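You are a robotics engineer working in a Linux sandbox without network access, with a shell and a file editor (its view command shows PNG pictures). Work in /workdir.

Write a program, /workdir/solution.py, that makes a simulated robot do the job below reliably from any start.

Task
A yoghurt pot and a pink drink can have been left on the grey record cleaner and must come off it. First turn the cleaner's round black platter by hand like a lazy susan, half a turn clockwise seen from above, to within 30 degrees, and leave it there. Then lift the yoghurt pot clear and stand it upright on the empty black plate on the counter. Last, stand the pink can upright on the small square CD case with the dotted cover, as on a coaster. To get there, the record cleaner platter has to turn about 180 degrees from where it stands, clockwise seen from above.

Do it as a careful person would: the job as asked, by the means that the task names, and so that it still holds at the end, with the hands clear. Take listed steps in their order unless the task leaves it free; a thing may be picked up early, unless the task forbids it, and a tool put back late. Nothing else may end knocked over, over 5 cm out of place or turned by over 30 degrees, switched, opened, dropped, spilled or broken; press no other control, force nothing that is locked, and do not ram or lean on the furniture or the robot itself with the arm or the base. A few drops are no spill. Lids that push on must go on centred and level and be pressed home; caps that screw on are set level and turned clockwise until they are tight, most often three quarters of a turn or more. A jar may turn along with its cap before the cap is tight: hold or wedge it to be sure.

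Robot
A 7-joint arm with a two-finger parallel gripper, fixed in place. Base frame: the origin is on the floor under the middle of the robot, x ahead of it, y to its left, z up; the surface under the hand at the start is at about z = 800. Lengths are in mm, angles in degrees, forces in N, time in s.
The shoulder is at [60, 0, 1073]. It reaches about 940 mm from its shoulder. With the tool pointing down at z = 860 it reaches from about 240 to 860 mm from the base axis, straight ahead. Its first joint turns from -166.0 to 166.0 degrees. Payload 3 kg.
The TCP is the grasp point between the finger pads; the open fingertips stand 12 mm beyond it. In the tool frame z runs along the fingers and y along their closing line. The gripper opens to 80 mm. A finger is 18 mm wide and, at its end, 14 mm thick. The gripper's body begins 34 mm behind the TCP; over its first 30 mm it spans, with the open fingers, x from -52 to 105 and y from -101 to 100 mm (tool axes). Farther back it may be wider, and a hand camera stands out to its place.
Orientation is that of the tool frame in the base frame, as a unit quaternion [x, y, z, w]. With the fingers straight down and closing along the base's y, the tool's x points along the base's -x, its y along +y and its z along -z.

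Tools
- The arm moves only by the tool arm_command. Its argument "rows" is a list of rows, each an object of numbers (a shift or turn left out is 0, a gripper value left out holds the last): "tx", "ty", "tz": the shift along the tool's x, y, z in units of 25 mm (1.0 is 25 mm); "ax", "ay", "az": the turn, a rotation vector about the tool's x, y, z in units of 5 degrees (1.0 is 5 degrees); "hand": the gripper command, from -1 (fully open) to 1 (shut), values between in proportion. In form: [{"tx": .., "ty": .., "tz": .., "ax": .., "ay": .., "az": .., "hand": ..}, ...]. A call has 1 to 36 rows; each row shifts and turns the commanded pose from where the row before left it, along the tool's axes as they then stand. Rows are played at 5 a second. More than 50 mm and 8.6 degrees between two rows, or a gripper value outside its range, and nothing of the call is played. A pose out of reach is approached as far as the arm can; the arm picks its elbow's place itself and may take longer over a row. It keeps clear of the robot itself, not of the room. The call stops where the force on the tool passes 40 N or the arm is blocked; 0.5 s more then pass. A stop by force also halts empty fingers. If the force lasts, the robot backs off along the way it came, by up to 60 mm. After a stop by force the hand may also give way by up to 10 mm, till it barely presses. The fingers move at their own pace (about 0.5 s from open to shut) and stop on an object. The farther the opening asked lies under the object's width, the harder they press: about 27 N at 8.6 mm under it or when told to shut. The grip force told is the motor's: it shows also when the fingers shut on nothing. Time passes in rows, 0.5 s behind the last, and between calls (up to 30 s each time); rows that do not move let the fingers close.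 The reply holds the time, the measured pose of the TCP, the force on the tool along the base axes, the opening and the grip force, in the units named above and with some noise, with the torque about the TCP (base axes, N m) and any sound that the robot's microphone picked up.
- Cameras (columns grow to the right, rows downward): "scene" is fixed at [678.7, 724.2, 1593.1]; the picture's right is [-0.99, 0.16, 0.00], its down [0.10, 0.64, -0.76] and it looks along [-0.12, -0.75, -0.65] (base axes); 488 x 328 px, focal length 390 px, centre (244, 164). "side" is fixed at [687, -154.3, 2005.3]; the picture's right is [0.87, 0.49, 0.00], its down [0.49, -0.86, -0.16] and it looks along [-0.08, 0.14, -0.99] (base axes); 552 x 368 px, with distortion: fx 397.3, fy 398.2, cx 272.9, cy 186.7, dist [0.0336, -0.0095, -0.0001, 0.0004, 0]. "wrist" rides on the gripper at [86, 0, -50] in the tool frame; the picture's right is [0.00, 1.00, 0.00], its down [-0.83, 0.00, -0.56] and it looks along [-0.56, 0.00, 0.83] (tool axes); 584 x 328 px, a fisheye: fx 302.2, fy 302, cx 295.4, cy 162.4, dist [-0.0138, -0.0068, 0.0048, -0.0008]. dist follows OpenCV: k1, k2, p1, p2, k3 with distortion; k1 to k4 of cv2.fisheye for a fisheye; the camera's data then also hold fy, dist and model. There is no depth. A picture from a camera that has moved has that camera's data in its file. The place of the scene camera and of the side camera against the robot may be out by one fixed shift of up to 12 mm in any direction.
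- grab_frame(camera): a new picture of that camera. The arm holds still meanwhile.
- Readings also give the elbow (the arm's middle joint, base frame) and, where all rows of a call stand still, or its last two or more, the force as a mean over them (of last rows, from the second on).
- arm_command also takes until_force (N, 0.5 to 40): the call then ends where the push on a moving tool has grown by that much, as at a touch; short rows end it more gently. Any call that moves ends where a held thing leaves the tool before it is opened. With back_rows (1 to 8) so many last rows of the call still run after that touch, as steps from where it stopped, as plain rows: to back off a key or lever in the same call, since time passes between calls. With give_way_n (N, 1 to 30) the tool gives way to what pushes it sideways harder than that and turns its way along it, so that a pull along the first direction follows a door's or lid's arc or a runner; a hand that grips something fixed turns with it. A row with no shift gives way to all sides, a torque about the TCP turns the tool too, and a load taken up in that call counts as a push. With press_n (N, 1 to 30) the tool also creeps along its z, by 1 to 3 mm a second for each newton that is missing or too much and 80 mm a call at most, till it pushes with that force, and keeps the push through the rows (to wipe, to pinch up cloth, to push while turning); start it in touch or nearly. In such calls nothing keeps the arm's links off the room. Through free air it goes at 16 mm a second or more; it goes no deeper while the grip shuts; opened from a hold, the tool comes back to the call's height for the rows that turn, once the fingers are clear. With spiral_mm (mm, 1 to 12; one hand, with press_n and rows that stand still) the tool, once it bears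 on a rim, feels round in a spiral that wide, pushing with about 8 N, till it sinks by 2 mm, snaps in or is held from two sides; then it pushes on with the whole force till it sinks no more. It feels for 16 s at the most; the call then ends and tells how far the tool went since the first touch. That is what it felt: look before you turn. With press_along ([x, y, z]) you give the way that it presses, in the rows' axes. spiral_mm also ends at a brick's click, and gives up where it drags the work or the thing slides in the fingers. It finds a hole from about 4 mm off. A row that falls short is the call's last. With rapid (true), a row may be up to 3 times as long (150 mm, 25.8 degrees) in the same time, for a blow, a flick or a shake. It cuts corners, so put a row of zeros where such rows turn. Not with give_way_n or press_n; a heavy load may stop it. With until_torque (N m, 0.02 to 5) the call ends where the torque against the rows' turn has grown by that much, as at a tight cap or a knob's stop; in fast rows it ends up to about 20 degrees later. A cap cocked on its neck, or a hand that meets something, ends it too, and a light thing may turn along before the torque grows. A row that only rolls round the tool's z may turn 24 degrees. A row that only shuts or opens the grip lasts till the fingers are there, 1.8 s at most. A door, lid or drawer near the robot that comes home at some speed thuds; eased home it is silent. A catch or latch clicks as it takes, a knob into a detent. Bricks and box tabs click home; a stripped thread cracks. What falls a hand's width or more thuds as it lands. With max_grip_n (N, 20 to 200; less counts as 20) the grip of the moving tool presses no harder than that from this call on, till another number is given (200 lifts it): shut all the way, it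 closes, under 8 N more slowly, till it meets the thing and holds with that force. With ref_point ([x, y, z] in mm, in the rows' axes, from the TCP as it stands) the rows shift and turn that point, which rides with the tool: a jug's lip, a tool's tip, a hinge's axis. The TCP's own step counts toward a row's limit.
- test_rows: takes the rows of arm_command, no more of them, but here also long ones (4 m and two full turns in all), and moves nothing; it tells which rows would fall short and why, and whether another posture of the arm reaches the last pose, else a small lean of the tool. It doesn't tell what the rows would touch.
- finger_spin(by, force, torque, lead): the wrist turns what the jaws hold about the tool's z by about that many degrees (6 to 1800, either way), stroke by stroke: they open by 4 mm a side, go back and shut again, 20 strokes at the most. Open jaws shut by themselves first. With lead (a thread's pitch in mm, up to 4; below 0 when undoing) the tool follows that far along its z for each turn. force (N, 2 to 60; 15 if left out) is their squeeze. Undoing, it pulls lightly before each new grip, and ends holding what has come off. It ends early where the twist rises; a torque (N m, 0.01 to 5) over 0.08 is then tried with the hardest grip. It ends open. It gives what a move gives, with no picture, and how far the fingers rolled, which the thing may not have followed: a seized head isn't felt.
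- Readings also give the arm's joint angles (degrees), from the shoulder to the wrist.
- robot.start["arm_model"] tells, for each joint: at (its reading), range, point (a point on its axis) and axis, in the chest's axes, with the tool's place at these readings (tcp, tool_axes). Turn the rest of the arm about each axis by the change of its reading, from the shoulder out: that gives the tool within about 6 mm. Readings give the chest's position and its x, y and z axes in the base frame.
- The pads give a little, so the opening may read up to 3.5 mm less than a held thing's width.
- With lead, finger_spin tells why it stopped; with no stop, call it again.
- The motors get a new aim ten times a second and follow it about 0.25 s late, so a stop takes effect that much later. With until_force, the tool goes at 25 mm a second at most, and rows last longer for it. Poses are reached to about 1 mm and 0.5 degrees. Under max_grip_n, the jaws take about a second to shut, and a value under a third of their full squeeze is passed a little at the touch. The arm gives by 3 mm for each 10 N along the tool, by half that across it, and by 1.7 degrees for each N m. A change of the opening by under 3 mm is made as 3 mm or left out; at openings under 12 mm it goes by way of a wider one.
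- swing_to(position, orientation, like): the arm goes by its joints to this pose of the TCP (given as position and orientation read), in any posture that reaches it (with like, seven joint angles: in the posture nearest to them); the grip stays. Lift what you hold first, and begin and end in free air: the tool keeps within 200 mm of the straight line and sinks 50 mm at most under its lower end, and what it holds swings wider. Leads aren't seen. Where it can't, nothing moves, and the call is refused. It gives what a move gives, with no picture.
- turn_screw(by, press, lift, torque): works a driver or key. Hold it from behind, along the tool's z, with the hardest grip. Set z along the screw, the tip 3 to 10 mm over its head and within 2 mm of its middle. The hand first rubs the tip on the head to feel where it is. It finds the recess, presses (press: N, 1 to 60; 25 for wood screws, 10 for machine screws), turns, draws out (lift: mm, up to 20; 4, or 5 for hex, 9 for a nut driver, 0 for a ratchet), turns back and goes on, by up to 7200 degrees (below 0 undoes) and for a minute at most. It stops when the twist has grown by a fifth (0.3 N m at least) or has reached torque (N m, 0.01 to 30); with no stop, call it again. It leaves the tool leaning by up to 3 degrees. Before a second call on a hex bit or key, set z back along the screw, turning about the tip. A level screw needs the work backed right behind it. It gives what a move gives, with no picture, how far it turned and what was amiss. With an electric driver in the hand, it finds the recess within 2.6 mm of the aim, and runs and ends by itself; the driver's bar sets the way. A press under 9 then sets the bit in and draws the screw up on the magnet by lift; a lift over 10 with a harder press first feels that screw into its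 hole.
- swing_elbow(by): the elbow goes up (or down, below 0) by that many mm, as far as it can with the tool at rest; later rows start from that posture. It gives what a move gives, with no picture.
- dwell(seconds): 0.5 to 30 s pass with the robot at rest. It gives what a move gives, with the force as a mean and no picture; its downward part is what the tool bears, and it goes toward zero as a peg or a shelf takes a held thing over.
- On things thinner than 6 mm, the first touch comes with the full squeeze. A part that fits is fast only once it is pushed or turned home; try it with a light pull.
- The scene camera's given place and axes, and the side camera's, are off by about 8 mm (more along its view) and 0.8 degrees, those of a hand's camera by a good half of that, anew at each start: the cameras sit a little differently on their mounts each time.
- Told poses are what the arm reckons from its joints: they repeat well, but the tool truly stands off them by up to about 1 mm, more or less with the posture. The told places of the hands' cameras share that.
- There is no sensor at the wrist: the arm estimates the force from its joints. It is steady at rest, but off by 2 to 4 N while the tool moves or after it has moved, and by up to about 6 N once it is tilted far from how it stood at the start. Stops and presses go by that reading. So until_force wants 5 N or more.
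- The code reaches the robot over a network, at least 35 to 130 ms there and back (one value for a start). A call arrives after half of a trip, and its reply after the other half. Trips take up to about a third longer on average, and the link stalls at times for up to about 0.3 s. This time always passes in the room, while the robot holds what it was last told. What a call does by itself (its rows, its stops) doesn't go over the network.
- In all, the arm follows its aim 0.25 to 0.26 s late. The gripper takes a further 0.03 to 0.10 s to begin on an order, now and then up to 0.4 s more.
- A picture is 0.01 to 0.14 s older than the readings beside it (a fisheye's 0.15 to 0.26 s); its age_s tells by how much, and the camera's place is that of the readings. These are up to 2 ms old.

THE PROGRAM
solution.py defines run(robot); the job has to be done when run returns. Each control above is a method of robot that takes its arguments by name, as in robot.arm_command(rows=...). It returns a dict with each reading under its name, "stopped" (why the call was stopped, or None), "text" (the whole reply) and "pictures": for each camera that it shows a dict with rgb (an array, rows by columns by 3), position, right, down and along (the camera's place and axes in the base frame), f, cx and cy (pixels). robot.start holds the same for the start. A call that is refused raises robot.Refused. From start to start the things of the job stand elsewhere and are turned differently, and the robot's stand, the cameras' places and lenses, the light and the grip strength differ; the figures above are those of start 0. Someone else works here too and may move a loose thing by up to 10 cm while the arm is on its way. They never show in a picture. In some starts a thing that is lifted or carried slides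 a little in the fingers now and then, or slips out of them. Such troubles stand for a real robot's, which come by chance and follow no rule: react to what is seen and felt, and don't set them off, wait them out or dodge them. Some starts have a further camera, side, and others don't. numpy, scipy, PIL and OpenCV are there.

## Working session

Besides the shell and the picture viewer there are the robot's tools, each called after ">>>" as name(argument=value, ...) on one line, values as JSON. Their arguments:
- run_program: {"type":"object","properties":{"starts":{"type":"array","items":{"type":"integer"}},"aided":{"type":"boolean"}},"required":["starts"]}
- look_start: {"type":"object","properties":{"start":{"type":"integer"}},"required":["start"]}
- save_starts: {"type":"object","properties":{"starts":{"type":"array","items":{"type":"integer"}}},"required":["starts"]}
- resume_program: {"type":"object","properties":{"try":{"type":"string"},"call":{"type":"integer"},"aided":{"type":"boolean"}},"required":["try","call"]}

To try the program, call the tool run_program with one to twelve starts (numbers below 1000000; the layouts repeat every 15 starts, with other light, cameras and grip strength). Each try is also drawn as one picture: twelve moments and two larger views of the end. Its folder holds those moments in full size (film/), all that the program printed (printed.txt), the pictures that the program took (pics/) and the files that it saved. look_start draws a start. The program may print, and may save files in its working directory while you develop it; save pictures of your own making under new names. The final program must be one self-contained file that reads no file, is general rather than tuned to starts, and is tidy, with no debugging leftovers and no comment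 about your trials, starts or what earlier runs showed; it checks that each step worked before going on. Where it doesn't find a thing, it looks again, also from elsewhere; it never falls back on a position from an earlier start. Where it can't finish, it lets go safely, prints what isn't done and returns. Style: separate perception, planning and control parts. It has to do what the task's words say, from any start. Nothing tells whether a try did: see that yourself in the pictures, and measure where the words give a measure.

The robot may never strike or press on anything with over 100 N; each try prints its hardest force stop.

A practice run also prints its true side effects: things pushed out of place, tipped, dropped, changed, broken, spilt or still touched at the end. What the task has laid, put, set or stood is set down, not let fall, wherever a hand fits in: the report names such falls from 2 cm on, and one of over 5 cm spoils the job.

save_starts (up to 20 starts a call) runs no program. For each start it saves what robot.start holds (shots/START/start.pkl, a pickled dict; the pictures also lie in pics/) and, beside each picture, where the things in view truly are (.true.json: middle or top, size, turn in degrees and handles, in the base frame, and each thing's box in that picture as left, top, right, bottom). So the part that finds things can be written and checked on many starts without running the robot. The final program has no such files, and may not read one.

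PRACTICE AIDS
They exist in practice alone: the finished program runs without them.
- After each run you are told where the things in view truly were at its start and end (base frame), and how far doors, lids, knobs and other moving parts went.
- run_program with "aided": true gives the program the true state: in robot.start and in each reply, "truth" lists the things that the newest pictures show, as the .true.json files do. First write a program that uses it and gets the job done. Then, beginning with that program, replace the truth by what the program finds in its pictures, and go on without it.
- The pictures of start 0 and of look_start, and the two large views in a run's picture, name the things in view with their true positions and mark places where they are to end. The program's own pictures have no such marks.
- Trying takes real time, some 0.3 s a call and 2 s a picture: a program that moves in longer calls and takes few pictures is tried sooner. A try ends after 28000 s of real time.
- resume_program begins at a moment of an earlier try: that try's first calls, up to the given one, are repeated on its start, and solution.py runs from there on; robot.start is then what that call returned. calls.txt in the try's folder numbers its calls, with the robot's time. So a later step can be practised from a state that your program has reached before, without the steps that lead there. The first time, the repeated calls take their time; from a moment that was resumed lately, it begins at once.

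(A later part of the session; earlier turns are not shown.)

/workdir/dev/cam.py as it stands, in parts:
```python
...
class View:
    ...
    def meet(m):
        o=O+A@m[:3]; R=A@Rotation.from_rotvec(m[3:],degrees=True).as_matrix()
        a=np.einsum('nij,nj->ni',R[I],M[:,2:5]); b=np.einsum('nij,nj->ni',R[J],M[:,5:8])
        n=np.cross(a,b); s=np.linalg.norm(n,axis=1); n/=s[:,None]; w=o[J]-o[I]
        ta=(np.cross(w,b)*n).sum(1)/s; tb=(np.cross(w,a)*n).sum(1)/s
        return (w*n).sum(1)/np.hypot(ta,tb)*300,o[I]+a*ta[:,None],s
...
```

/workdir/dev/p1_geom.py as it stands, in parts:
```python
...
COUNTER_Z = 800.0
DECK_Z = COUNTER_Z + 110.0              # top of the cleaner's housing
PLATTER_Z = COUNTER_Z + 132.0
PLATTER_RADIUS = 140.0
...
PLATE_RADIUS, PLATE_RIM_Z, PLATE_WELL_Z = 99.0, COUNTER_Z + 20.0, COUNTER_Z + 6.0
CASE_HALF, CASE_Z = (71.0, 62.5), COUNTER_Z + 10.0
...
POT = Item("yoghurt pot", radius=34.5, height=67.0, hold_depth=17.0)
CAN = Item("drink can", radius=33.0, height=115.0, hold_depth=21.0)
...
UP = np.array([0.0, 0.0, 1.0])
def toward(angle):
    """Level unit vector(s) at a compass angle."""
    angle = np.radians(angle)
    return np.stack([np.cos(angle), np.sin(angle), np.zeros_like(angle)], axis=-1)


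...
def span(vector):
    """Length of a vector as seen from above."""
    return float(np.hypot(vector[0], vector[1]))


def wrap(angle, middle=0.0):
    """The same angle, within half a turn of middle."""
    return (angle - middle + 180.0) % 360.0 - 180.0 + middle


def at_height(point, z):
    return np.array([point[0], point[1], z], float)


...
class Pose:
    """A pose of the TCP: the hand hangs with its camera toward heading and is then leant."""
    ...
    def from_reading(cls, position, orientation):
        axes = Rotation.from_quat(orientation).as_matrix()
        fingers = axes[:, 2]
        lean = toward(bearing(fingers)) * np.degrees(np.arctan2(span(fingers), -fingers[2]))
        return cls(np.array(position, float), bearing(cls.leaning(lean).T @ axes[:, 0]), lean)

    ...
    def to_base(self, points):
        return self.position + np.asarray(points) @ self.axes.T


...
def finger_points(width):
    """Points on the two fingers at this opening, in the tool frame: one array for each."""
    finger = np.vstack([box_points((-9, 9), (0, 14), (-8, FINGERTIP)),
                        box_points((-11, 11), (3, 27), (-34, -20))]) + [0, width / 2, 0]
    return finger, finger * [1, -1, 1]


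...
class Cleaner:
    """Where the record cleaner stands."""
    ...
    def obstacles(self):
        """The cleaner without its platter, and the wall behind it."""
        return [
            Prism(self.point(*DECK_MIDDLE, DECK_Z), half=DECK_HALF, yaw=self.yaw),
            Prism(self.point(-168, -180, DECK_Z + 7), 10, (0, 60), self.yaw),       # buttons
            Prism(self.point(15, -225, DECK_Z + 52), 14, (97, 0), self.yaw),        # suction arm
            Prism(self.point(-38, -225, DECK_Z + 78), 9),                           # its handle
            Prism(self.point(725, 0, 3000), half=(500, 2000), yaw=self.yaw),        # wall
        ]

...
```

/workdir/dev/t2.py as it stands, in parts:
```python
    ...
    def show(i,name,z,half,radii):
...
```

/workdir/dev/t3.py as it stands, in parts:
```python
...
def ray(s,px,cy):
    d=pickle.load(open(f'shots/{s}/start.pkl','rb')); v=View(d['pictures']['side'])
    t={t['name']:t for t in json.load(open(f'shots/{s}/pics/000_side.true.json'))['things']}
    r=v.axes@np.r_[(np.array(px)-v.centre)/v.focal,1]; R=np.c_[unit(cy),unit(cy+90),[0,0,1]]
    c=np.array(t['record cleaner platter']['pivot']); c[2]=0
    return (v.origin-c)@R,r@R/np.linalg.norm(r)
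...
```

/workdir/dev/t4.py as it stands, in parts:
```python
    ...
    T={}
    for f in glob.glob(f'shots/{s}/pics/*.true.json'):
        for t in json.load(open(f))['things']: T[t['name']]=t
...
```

View /workdir/v/z.png

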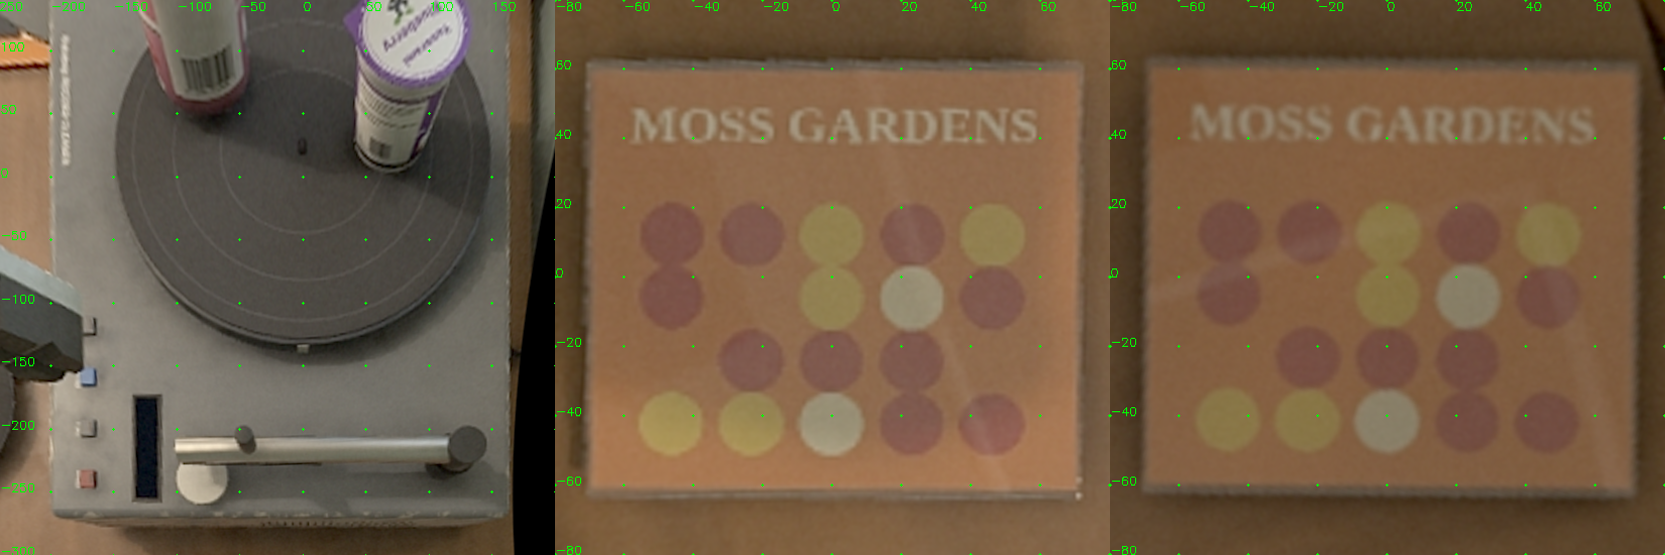

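```bash
cd /workdir; sed -i 's/Prism(self.point(15, -225, DECK_Z + 52), 14, (97, 0), self.yaw), /Prism(self.point(12, -225, DECK_Z + 52), 14, (102, 0), self.yaw),/' dev/p1_geom.py
cat > dev/p2_perc.py <<'E'
# ----------------------------------------------------------------------------------------------
# Perception
#
# A picture is rectified onto the level plane in which a feature lies, and a model of the feature
# is slid over it. Pixels are three logarithms: brightness, red over green and blue over green.
# Their differences hardly depend on shade, exposure or colour cast.
# ----------------------------------------------------------------------------------------------

class View:
    """A picture with its camera. hidden lists convex bodies (points) that block the sight."""

    def __init__(self, picture, hidden=()):
        self.rgb = np.asarray(picture["rgb"], np.float32)
        self.told_origin = np.array(picture["position"], float)
        self.told_axes = np.column_stack([picture[key] for key in ("right", "down", "along")])
        self.focal = np.array([picture["f"], picture.get("fy", picture["f"])])
        self.centre = np.array([picture["cx"], picture["cy"]]) - 0.5
        self.fisheye = picture.get("model") == "fisheye"
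        self.dist = np.array(picture.get("dist", np.zeros(5)), float)
        self.hidden = hidden
        self.remount(np.zeros(6))

    def remount(self, error):
        """Allow for the camera's error on its mount: a shift and a turn, in its own axes."""
        self.origin = self.told_origin + self.told_axes @ error[:3]
        self.axes = self.told_axes @ Rotation.from_rotvec(error[3:], degrees=True).as_matrix()
        self.clear = np.zeros(self.rgb.shape[:2], np.float32)
        self.clear[3:-3, 3:-3] = 1.0
        for body in self.hidden:
            pixels = self.project(body)
            hull = cv2.convexHull(np.round(pixels[pixels[:, 0] > -9000]).astype(np.int32))
            cv2.fillConvexPoly(self.clear, hull, 0.0)
            cv2.polylines(self.clear, [hull], True, 0.0, 9)
        return self

    def project(self, points):
        """Pixels of points; far outside the picture for those that the lens can't show."""
        x, y, z = np.moveaxis((points - self.origin) @ self.axes, -1, 0)
        k = self.dist
        aside = np.hypot(x, y) + 1e-9
        angle = np.arctan2(aside, z)
        if self.fisheye:
            gain = angle * np.polyval([k[3], k[2], k[1], k[0], 1.0], angle ** 2) / aside
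            u, v = x * gain, y * gain
        else:
            x, y = x / np.maximum(z, aside / 2), y / np.maximum(z, aside / 2)
            square = x * x + y * y
            gain = np.polyval([k[4], k[1], k[0], 1.0], square)
            u = x * gain + 2 * k[2] * x * y + k[3] * (square + 2 * x * x)
            v = y * gain + 2 * k[3] * x * y + k[2] * (square + 2 * y * y)
        shown = angle < (1.5 if self.fisheye else 1.0)
        return np.where(shown[..., None], np.stack([u, v], -1) * self.focal + self.centre, -9999.0)

    def cast(self, points, z):
        """Where the sight lines through points meet the level z."""
        rays = points - self.origin
        return self.origin + rays * ((z - self.origin[2]) / rays[..., 2:])

    def aim(self, z):
        """The point at level z in the middle of the picture."""
        return self.cast(self.origin + self.axes[:, 2], z)

    def pixel_size(self, point):
        return np.linalg.norm(point - self.origin) / self.focal[0]


class Plane:
    """A view rectified onto a square of a level plane."""

    def __init__(self, view, middle, half, cell):
        ticks = np.arange(-half, half + cell, cell)
        self.cell, self.corner = cell, middle[:2] - half
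        grid = np.stack(np.meshgrid(ticks, ticks, [0.0]), axis=-1)[:, :, 0] + middle
        pixels = view.project(grid).astype(np.float32)
        blur = max(0.5, 0.4 * cell / view.pixel_size(middle))
        logs = np.log(cv2.GaussianBlur(view.rgb, (0, 0), blur) + 12.0)
        red, green, blue = np.moveaxis(logs, -1, 0)
        layers = np.dstack([logs.mean(axis=-1), red - green, blue - green, view.clear])
        self.layers = cv2.remap(layers, pixels, None, cv2.INTER_LINEAR)

    def sample(self, places, probes):
        """Pixel values at the probes of a model put at each place (x, y, yaw), and if in sight."""
        spot = ((places[:, :2] - self.corner) / self.cell).astype(np.float32)
        turn = np.exp(1j * np.radians(places[:, 2:])).astype(np.complex64)
        offsets = turn * ((probes[:, 0] + 1j * probes[:, 1]) / self.cell).astype(np.complex64)
        values = cv2.remap(self.layers, spot[:, :1] + offsets.real, spot[:, 1:] + offsets.imag,
                           cv2.INTER_LINEAR)
        return values[..., :3], values[..., 3] > 0.99


@dataclass(frozen=True)
class Outline:
    """A model that is an edge; evidence rates the steps in pixel values across it, outward."""
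    points: np.ndarray
    normals: np.ndarray
    evidence: object
    least_seen: float = 0.4
    widest_gap: float = 12.0

    @classmethod
    def circle(cls, radius, evidence, count=60, **options):
        normals = toward(np.arange(count) * 360.0 / count)[:, :2]
        return cls(normals * radius, normals, evidence, **options)

    @property
    def size(self):
        return np.linalg.norm(self.points, axis=1).max() + self.widest_gap

    def score(self, plane, places, gap):
        gap = min(gap, self.widest_gap)
        inner, inner_seen = plane.sample(places, self.points - self.normals * gap)
        outer, outer_seen = plane.sample(places, self.points + self.normals * gap)
        seen = inner_seen & outer_seen
        votes = np.tanh(self.evidence(*np.moveaxis(outer - inner, -1, 0))) * seen
        return votes.sum(axis=1) / np.maximum(seen.sum(axis=1), self.least_seen * len(self.points))


@dataclass(frozen=True)
class Pattern:
    """A model that is a set of coloured spots; it scores by correlation."""
    points: np.ndarray
    values: np.ndarray
    least_seen: float = 0.5

    @classmethod
    def of(cls, spots):
        return cls(np.array([point for point, _ in spots], float),
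                   np.array([value for _, value in spots], np.float32))

    @property
    def size(self):
        return np.linalg.norm(self.points, axis=1).max()

    def score(self, plane, places, gap):
        found, seen = plane.sample(places, self.points)
        weight = np.array([0.6, 1.0, 1.0], np.float32)
        wanted, seen = self.values * weight, seen.astype(np.float32)
        found = found * weight * seen[..., None]
        count = seen.sum(axis=1) + 1e-6
        found_sum, wanted_sum = np.einsum("npc->nc", found), seen @ wanted
        joint = np.einsum("npc,pc->n", found, wanted) - (found_sum * wanted_sum).sum(1) / count
        found_spread = np.einsum("npc,npc->n", found, found) - (found_sum ** 2).sum(1) / count
        wanted_spread = seen @ (wanted ** 2).sum(1) - (wanted_sum ** 2).sum(1) / count
        noise = 0.001 * len(wanted)
        correlation = joint / np.sqrt((found_spread + noise) * (wanted_spread + noise))
        return correlation * np.minimum(1.0, count / (self.least_seen * len(wanted)))


def best_place(model, plane, places, gap):
    scores = np.concatenate([model.score(plane, places[first:first + 8000], gap)
                             for first in range(0, len(places), 8000)])
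    return places[np.argmax(scores)], float(scores.max())


def grid_about(place, half, step, yaws=(0.0,)):
    ticks = np.arange(-(half // step), half // step + 1) * step
    return np.stack(np.meshgrid(ticks, ticks, yaws), axis=-1).reshape(-1, 3) + place


def fit(view, model, near, within, step, yaw_step=0.0):
    """Slide, and with a yaw_step turn, a model about near and at its level, coarse to fine.

    Returns the best position, its yaw and a score of at most 1.
    """
    plane = Plane(view, near, within + model.size, step / 2)
    yaws = np.arange(0.0, 360.0, yaw_step) if yaw_step else (0.0,)
    place, _ = best_place(model, plane, grid_about(at_height(near, 0), within, step, yaws), step)
    pixel = view.pixel_size(at_height(place, near[2]))
    plane = Plane(view, at_height(place, near[2]), model.size + 4 * step, max(0.4, pixel * 0.7))
    while step > 0.3:
        step, yaw_step = step / 2, yaw_step / 2
        yaws = np.unique(np.arange(-2, 3) * yaw_step)
        places = grid_about(place, 2.5 * step, step, yaws)
        place, _ = best_place(model, plane, places, max(step, 1.3 * pixel))
    score = float(model.score(plane, place[None], max(2.0, 2.2 * pixel))[0])
    return at_height(place, near[2]), place[2], score


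PLATTER_RIM = Outline.circle(        # black against grey
    PLATTER_RADIUS, lambda light, red, blue: np.minimum(light / 0.22, 3 - abs(red - blue) / 0.1))
PLATE_RIM = Outline.circle(          # black against wood
    PLATE_RADIUS, lambda light, red, blue: (red - blue) / 0.25 + np.clip(light, -0.1, 0.3))
LID_RING = Outline.circle(           # the white middle of the pot's lid against its purple border
    30.4, lambda light, red, blue: np.minimum(blue / 0.2, -light / 0.25), 48, widest_gap=2.4)
CAN_LID = Outline.circle(            # bare metal against the pink shoulder
    27.5, lambda light, red, blue: (red - 0.7 * abs(blue)) / 0.12, 48, widest_gap=3.5)


def cover_pattern():
    """The CD case's cover: rows of red, yellow and white dots under a pale title, on orange."""
    colours = {".": (0, 0, 0), "r": (-0.11, 0.06, 0.25), "y": (0.13, -0.23, -0.19),
               "w": (0.34, -0.31, 0.14), "title": (0.12, -0.1, 0.05)}
    spots = [((x, 43), colours["title"]) for x in (-44, -29, 0, 22, 44)]
    spots += [((x, y), colours["."]) for x in (-46, -15, 15, 46) for y in (27, -56)]
    spots += [((x, y), colours["."]) for x in (-61, 61) for y in (12, -15, -42)]
    for y, row in zip((12, -6, -24, -42), ("rryry", "r.ywr", ".rrr.", "yywrr")):
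        for x, dot in zip((-46, -23, 0, 23, 46), row):
            spots += [((x + dx, y + dy), colours[dot]) for dx, dy in ((0, 5), (-5, -3), (5, -3))]
    return Pattern.of(spots)


def deck_pattern():
    """The cleaner's top about the platter: two coloured buttons, a display and a white disc."""
    grey, wood = (0, 0, 0), (0, 0.3, -0.35)
    spots = [((-170, -160), (0.1, -0.3, 0.4)), ((-170, -240), (0, 0.5, 0))] * 2
    spots += [((-124, y), (-0.9, 0, 0.1)) for y in (-185, -215, -245)]
    spots += [((-88, -248), (0.7, 0, -0.05))]
    spots += [((x, y), grey) for x in (-185, -100, 0, 100, 150) for y in (-150, 150) if x or y < 0]
    spots += [((-150, y), grey) for y in (-250, -215, -180, -100, 100)]
    spots += [((x, y), grey) for x in (-95, -30, 50, 140) for y in (-195, -175)]
    spots += [((x, -330), wood) for x in (-150, 0, 120)]
    return Pattern.of(spots)


COVER, DECK = cover_pattern(), deck_pattern()


def can_silhouette(view, top):
    """The outline that an upright can shows on the plane of its lid."""
    circle = toward(np.arange(0.0, 360.0, 6.0))
    body = np.vstack([top + circle * radius - UP * depth
                      for radius, depth in ((27.5, 0.5), (CAN.radius, 14), (CAN.radius, 106))])
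    flat = (view.cast(body, top[2]) - top)[:, :2].astype(np.float32)
    hull = cv2.convexHull(flat)[:, 0] @ [1, 1j]
    hull = np.append(hull, hull[0])
    way = np.r_[0.0, np.cumsum(np.abs(np.diff(hull)))]
    points = np.interp(np.linspace(0, way[-1], 90, endpoint=False), way, hull)
    normals = -1j * (np.roll(points, -1) - np.roll(points, 1))
    normals /= np.abs(normals)
    return Outline(np.c_[points.real, points.imag], np.c_[normals.real, normals.imag],
                   lambda light, red, blue: np.hypot(light / 0.6, red / 0.25), widest_gap=2.0)


def fit_item(view, item, near, within):
    """The foot of an item that stands upright at near's level, and a score."""
    top = near + UP * item.height
    if item is POT:
        top, _, score = fit(view, LID_RING, top, within, 2.4)
    else:
        top, _, pink = fit(view, CAN_LID, top, within, 3.0)
        top, _, edge = fit(view, can_silhouette(view, top), top, 6.0, 1.5)
        score = (pink, edge)
    return top - UP * item.height, score


def fit_cleaner(view, near, within):
    pivot, _, rim = fit(view, PLATTER_RIM, at_height(near, PLATTER_Z), within, 8.0)
    middle = at_height(pivot, DECK_Z + 3)
    places = grid_about(at_height(pivot, 0), 0.0, 1.0, np.arange(0.0, 360.0, 1.0))
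    place, deck = best_place(DECK, Plane(view, middle, DECK.size + 5, 3.0), places, 0.0)
    return Cleaner(pivot, place[2]), (rim, deck)


def match_views(views):
    """Features that two views share: the views' indices and the sight lines in camera axes."""
    level, cell, found = COUNTER_Z + 30.0, 1.3, []
    detector = cv2.SIFT_create(1500, contrastThreshold=0.015, enable_precise_upscale=True)
    for view in views:
        plane = Plane(view, view.aim(level), 520.0, cell)
        grey = np.clip(255 * (np.exp(plane.layers[..., 0]) / 267) ** 0.7, 0, 255).astype(np.uint8)
        mask = cv2.erode((plane.layers[..., 3] > 0.99).astype(np.uint8), np.ones((9, 9)))
        keys, descriptors = detector.detectAndCompute(grey, mask)
        points = [at_height(plane.corner + np.array(key.pt) * cell, level) for key in keys]
        rays = (np.reshape(points, (-1, 3)) - view.origin) @ view.axes
        found.append((rays / np.linalg.norm(rays, axis=1, keepdims=True), descriptors))
    matches = []
    for i, j in itertools.combinations(range(len(views)), 2):
        (rays_i, marks_i), (rays_j, marks_j) = found[i], found[j]
        apart = np.linalg.norm(views[i].origin - views[j].origin)
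        if apart > 40 and min(len(rays_i), len(rays_j)) > 2:
            matches += [(i, j, *rays_i[best.queryIdx], *rays_j[best.trainIdx])
                        for best, second in cv2.BFMatcher().knnMatch(marks_i, marks_j, k=2)
                        if best.distance < 0.75 * second.distance]
    return np.reshape(matches, (-1, 8))


def mount_error(views):
    """The hand camera's error on its mount: the one that makes matching sight lines meet.

    Returns it with the number of matches that agree.
    """
    matches = match_views(views)
    first, second = matches[:, :2].T.astype(int)
    told_origins = np.array([view.told_origin for view in views])
    told_axes = np.array([view.told_axes for view in views])

    def meetings(error):
        origins = told_origins + told_axes @ error[:3]
        axes = told_axes @ Rotation.from_rotvec(error[3:], degrees=True).as_matrix()
        a = np.einsum("nij,nj->ni", axes[first], matches[:, 2:5])
        b = np.einsum("nij,nj->ni", axes[second], matches[:, 5:8])
        across, base = np.cross(a, b), origins[second] - origins[first]
        sine = np.linalg.norm(across, axis=1) + 1e-9
        far_a = (np.cross(base, b) * across).sum(axis=1) / sine ** 2
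        far_b = (np.cross(base, a) * across).sum(axis=1) / sine ** 2
        miss = (base * across).sum(axis=1) / sine / np.hypot(far_a, far_b) * views[0].focal[0]
        return miss, origins[first, 2] + a[:, 2] * far_a, sine

    error = np.zeros(6)
    miss, height, sine = meetings(error)
    sound = (abs(miss) < 15) & (abs(height - DECK_Z) < 170) & (sine > 0.08)
    likely = np.array([20.0, 20.0, 20.0, 2.0, 2.0, 2.0])
    for tolerance in (4.0, 1.0, 0.4):
        error = least_squares(lambda e: np.r_[meetings(e)[0][sound], e / likely], error,
                              loss="cauchy", f_scale=tolerance).x
    return error, int((abs(meetings(error)[0][sound]) < 1.0).sum())


E
cat > dev/ev.py <<'E'
import sys,pickle,time,json,glob
exec(''.join(open(f'dev/{n}.py').read() for n in ('p0_head','p1_geom','p2_perc')))
def wview(r):
    p=Pose.from_reading(r['position'],r['orientation']); w=r.get('grip_width',80)
    hid=[p.to_base(f) for f in finger_points(w)]
    return View(r['pictures']['wrist'],hid)
def inview(v,P):
    u=v.project(np.array(P,float)); h,w=v.clear.shape
    return 0<u[0]<w-1 and 0<u[1]<h-1 and v.clear[int(u[1]),int(u[0])]>0
E
cat > dev/t6.py <<'E'
exec(open('dev/ev.py').read())
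np.set_printoptions(precision=1,suppress=True)
rng=np.random.default_rng(0)
for s,cy in ((0,0),(7,45),(3,45)):
    log=pickle.load(open(f'runs/004_start{s}/log.pkl','rb'))
    T={t['name']:t for r in log for t in r['truth']}
    V=[wview(r) for r in log]
    t=time.time(); m,n=mount_error(V[:7]); print(s,m,n,round(time.time()-t,1))
    for i,v in enumerate(V):
        v.remount(m); o=f' {i}'; j=np.r_[rng.uniform(-60,60,2),0]; t=time.time()
        C=np.array(T['record cleaner platter']['pivot'])
        if inview(v,C):
            c,sc=fit_cleaner(v,C+j,150); o+=f' PL{(c.pivot-C)[:2]} {wrap(c.yaw-cy):.0f} {sc[0]:.2f} {sc[1]:.2f}'
        for it in (POT,CAN):
            F=at_height(T[it.name]['centre'],932)
            if inview(v,F+UP*it.height): f,sc=fit_item(v,it,F+j,150); o+=f' {it.name[-3:]}{(f-F)[:2]} '+' '.join(f'{x:.2f}' for x in np.ravel(sc))
        F=at_height(T['side plate']['centre'],820)
        if inview(v,F): f,_,sc=fit(v,PLATE_RIM,F+j,150,8.); o+=f' plate{(f-F)[:2]} {sc:.2f}'
        F=at_height(T['compact disc case']['centre'],810)
        if inview(v,F): f,y,sc=fit(v,COVER,F+j,150,6.,10.); o+=f' cd{(f-F)[:2]} {wrap(y-T["compact disc case"]["yaw"]):.0f} {sc:.2f}'
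        print(o,f't{time.time()-t:.1f}')
E
python3 dev/t6.py
```

```text
0 [ 3.2 -2.8  9.2  0.2 -0.3 -0. ] 456 1.6
 0 PL[-7.8 -3.1] 1 0.71 0.77 pot[1.1 0.6] 0.61 can[-0.6 -0.1] 0.46 0.73 cd[0.9 3.1] -0 0.91 t0.5
 1 PL[-7.8 -8.3] 0 0.83 0.68 pot[3.7 1.4] 0.46 plate[ 1.2 -1.3] 0.89 cd[1.  2.5] -0 0.91 t0.5
 2 PL[-3.7 -5.5] 0 0.60 0.69 pot[1.6 0.6] 0.85 can[1.2 1.5] 0.52 0.80 plate[ 1.8 -2.2] 0.85 t0.2
 3 PL[ 0.8 -0.7] 0 0.92 0.89 pot[0.8 0.5] 0.97 can[0.4 1.3] 0.51 0.82 plate[ 2.8 -0.7] 0.84 t0.2
 4 PL[ 1.  -0.3] -1 0.72 0.90 pot[0.7 0.9] 0.99 can[0.5 0.3] 0.82 0.92 plate[ 2.  -0.5] 0.86 cd[0.9 2.3] -0 0.83 t0.6
 5 PL[0.4 0.1] 2 0.74 0.68 pot[1.  0.6] 0.99 can[1.3 0.3] 0.52 0.78 t0.2
 6 PL[  4.9 -14.2] -2 0.69 0.66 cd[1.5 1.4] -0 0.93 t0.4
 7 cd[1.5 0.8] 1 0.95 t0.3
 8 cd[2.  1.6] 0 0.96 t0.3
7 [ 2.  -5.1  3.9 -0.3  0.2 -0.3] 500 1.6
 0 cd[-0.6 -0.3] -0 0.93 t0.3
 1 PL[ -1.4 -12.6] 1 0.89 0.67 plate[ 1.4 -1.6] 0.87 cd[-0.4 -0.8] 0 0.88 t0.3
 2 PL[ 2.5 -8.8] 0 0.57 0.60 pot[-0.2  0.6] 0.87 can[ 0.4 -1.5] 0.72 0.74 plate[ 3.2 -1.1] 0.86 t0.2
 3 PL[ 0.8 -0.2] 0 0.72 0.90 can[ 0.2 -0.3] 0.80 0.86 plate[ 2.3 -1.5] 0.79 t0.1
 4 PL[0.9 0.2] -1 0.65 0.90 can[ 0.8 -1. ] 0.38 0.73 cd[-0.1 -0.4] -1 0.92 t0.4
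 5 PL[ 0.5 -0.4] 1 0.73 0.62 pot[0.4 0.7] 0.99 can[-0.4  0.2] 0.27 0.72 t0.2
 6 PL[ 5.9 -4.3] -1 0.49 0.80 pot[-0.2  0.2] 0.89 cd[0.7 0.7] 0 0.93 t0.4
 7 cd[1.2 1.3] 1 0.97 t0.4
 8 cd[1.5 0.7] 1 0.95 t0.3
3 [ 1.3  4.4  9.3 -0.1  0.1 -0.7] 406 1.9
 0 can[-37.1 -68.2] 0.52 0.35 plate[ 2.6 -0.3] 0.94 cd[ 1.3 -1.6] -1 0.83 t0.5
 1 PL[  4.1 -15.3] 0 0.91 0.59 plate[2.6 0.2] 0.95 cd[-0.6 -0. ] -0 0.93 t0.4
 2 PL[ 8.6 -9.4] -1 0.66 0.57 pot[1.1 1.4] 0.72 can[1.1 1.5] 0.51 0.74 t0.2
 3 PL[2.3 0. ] -1 0.72 0.82 can[0.6 0.4] 0.76 0.78 plate[ 1.8 -1.5] 0.81 t0.2
 4 PL[ 3.2 -0.2] -1 0.65 0.88 can[0.3 1.5] 0.73 0.85 plate[ 0.7 -2.2] 0.62 cd[-0.3 -1.7] -1 0.86 t0.5
 5 PL[ 2.3 -0.2] 1 0.76 0.73 pot[ 1.8 -0.2] 0.99 can[0.8 0.7] 0.76 0.87 t0.2
 6 PL[ 8.1 -7.1] 0 0.65 0.64 plate[0.8 2.9] 0.42 cd[0.5 0.4] -0 0.95 t0.4
 7 cd[0.5 0.8] 0 0.97 t0.4
 8 cd[0.2 0.8] 0 0.97 t0.3
```

```bash
cd /workdir; grep -o '"name": "disc polisher crank"[^}]*' shots/6/pics/*.true.json | head -1; python3 - <<'E'
import re
p=open('dev/p2_perc.py').read()
a=p.index('def can_silhouette'); b=p.index('def match_views')
p=p[:a]+'''def silhouette(view, top, profile, evidence, **options):
    """The outline that a round thing shows on the plane of its top; profile: (radius, depth)."""
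    circle = toward(np.arange(0.0, 360.0, 4.0))
    body = np.vstack([top + circle * radius - UP * depth for radius, depth in profile])
    flat = (view.cast(body, top[2]) - top)[:, :2].astype(np.float32)
    hull = cv2.convexHull(flat)[:, 0] @ [1, 1j]
    hull = np.append(hull, hull[0])
    way = np.r_[0.0, np.cumsum(np.abs(np.diff(hull)))]
    points = np.interp(np.linspace(0, way[-1], 120, endpoint=False), way, hull)
    normals = -1j * (np.roll(points, -1) - np.roll(points, 1))
    normals /= np.abs(normals)
    return Outline(np.c_[points.real, points.imag], np.c_[normals.real, normals.imag], evidence,
                   **options)


@dataclass(frozen=True)
class Sighting:
    """Where a thing was seen. A belief of 1 or more means that it is the thing."""
    position: np.ndarray
    belief: float
    yaw: float = 0.0


def sight_pot(view, near, within):
    """The foot of the pot, if it stands upright on near's level."""
    top, _, ring = fit(view, LID_RING, near + UP * POT.height, within, 2.4)
    return Sighting(top - UP * POT.height, ring / 0.6)


def sight_can(view, near, within):
    """The foot of the can, if it stands upright on near's level."""
    top, _, pink = fit(view, CAN_LID, near + UP * CAN.height, within, 3.0)
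    outline = silhouette(view, top, ((27.5, 0.5), (CAN.radius, 14), (CAN.radius, 106)),
                         lambda light, red, blue: np.hypot(light / 0.6, red / 0.25), widest_gap=2.0)
    top, _, edge = fit(view, outline, top, 6.0, 1.5)
    return Sighting(top - UP * CAN.height, min(pink / 0.2, edge / 0.6))


def sight_plate(view, near, within):
    """The middle of the plate's well."""
    rim, _, score = fit(view, PLATE_RIM, at_height(near, PLATE_RIM_Z), within, 8.0)
    return Sighting(at_height(rim, PLATE_WELL_Z), score / 0.6)


def sight_case(view, near, within):
    """The middle of the CD case's cover."""
    middle, yaw, score = fit(view, COVER, at_height(near, CASE_Z), within, 6.0, 10.0)
    return Sighting(middle, score / 0.72, yaw)


def sight_cleaner(view, near, within):
    """The middle of the platter's top, with the yaw of the housing."""
    pivot, _, _ = fit(view, PLATTER_RIM, at_height(near, PLATTER_Z), within, 8.0)
    outline = silhouette(view, pivot, ((PLATTER_RADIUS, 0), (PLATTER_RADIUS, 18)),
                         PLATTER_RIM.evidence)
    pivot, _, rim = fit(view, outline, pivot, 20.0, 4.0)
    plane = Plane(view, at_height(pivot, DECK_Z + 3), DECK.size + 5, 3.0)
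    place, deck = best_place(DECK, plane, grid_about(at_height(pivot, 0), 0, 1, range(360)), 0.0)
    return Sighting(pivot, min(rim / 0.45, deck / 0.6), place[2])


'''+p[b:]
open('dev/p2_perc.py','w').write(p)
E
cat > dev/t7.py <<'E'
exec(open('dev/ev.py').read())
np.set_printoptions(precision=0,suppress=True)
import os
for s in sorted(map(int,os.listdir('shots'))):
    d=pickle.load(open(f'shots/{s}/start.pkl','rb')); T={}
    for f in glob.glob(f'shots/{s}/pics/*.true.json'):
        for t in json.load(open(f))['things']: T[t['name']]=t
    C=np.array(T['record cleaner platter']['pivot']); cy=0 if C[0]>600 else 45; o=f'{s:3d}'; t=time.time()
    for c in d['pictures']:
        v=wview(d) if c=='wrist' else View(d['pictures'][c])
        g=sight_cleaner(v,np.array([60,0,0.]),1000); o+=f' | {c[:2]} {span(g.position-C):4.0f} {wrap(g.yaw-cy):4.0f} {g.belief:.2f}'
        g=sight_plate(v,C,700); o+=f' pl {span(g.position-T["side plate"]["centre"]):4.0f} {g.belief:.2f}'
    print(o,round(time.time()-t,1))
E
python3 dev/t7.py
```

```text
shots/6/pics/000_scene.true.json:"name": "disc polisher crank", "centre": [500.0, 196.0, 850.0], "handles": [[516.0, 180.0, 874.0]], "moves": "turns", "axis": [0.0, 0.0, -1.0], "pivot": [496.0, 199.0, 845.0], "now": 0.0, "shut_open": [0.0, 360.0], "box": [256, 138, 278, 163]
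  0 | sc   16    0 1.40 pl   18 1.60 | wr    6   -1 1.12 pl    4 1.56 | si   16   -1 1.40 pl   10 1.16 1.2
  1 | sc   13    0 1.35 pl   18 1.37 | wr    3    1 1.50 pl    2 1.60 | si   34    1 1.13 pl   31 1.58 1.1
  2 | sc   15    2 1.46 pl   13 1.64 | wr   11   -1 1.47 pl  203 0.58 | si    7   -1 1.47 pl   10 1.32 1.0
  3 | sc   18    0 1.01 pl   29 1.40 | wr    4    0 1.37 pl    5 1.57 | si   25    0 1.39 pl   22 1.55 0.9
  4 | sc   35    1 1.04 pl   36 1.48 | wr    4    0 1.35 pl    5 1.54 | si  451  116 0.79 pl   10 1.50 1.0
  5 | sc    6    0 1.47 pl    8 1.59 | wr  240  -86 0.62 pl   12 1.48 | si   14    0 1.46 pl   15 1.61 1.0
  6 | sc   11    0 1.48 pl    8 1.57 | wr    9   -1 1.41 pl  186 0.84 | si   15    0 1.42 pl   16 1.15 1.0
  7 | sc   10    1 1.48 pl    2 1.49 | wr   20   -2 1.39 pl  232 0.84 | si   10   -1 1.43 pl   14 1.43 1.0
  8 | sc    4    1 1.48 pl    4 1.62 | wr    8   -2 1.40 pl  220 0.70 | si    9   -1 1.30 pl   10 1.61 1.0
  9 | sc   22    0 1.45 pl   24 1.45 | wr 1099   29 0.31 pl  265 0.59 | si   16    0 1.50 pl   16 1.40 0.9
 10 | sc   12    0 1.44 pl   13 1.62 | wr   12   -3 1.48 pl  203 0.69 | si   23  -86 0.39 pl  472 0.85 1.0
 11 | sc   10    0 0.95 pl   11 1.51 | wr   19    0 1.03 pl   10 0.77 | si  755 -150 0.43 pl  258 0.84 1.2
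 12 | sc    5    0 1.46 pl    4 1.63 | wr  979  133 0.54 pl  447 0.66 | si   14    0 1.23 pl   16 1.47 1.1
 13 | sc 1163 -179 0.42 pl   17 1.59 | wr    1    0 1.34 pl    6 1.57 | si    6    0 1.41 pl    9 1.56 1.0
 14 | sc   42    3 1.22 pl   24 1.24 | wr  228  -37 0.69 pl  259 0.55 | si    3    0 1.47 pl   12 1.36 1.0
 15 | sc   16    0 1.43 pl   13 1.62 | wr   11    0 1.16 pl    4 1.51 | si   16   -1 1.40 pl   17 1.52 1.0
 16 | sc   53    0 1.12 pl   34 1.55 | wr  604  -59 0.58 pl    6 1.58 | si   10    1 1.41 pl   12 1.57 1.0
 17 | sc  907   96 0.47 pl   13 1.60 | wr   11    0 1.36 pl    8 1.61 | si   16    0 1.32 pl   11 1.62 1.0
 18 | sc   12    0 1.00 pl   16 1.56 | wr    8    1 1.36 pl    6 1.58 | si 1083   99 0.40 pl   12 1.55 0.9
 19 | sc   33    0 0.76 pl   34 1.32 | wr    3    1 1.42 pl    5 1.52 | si    4    0 1.21 pl    9 1.53 1.0
```

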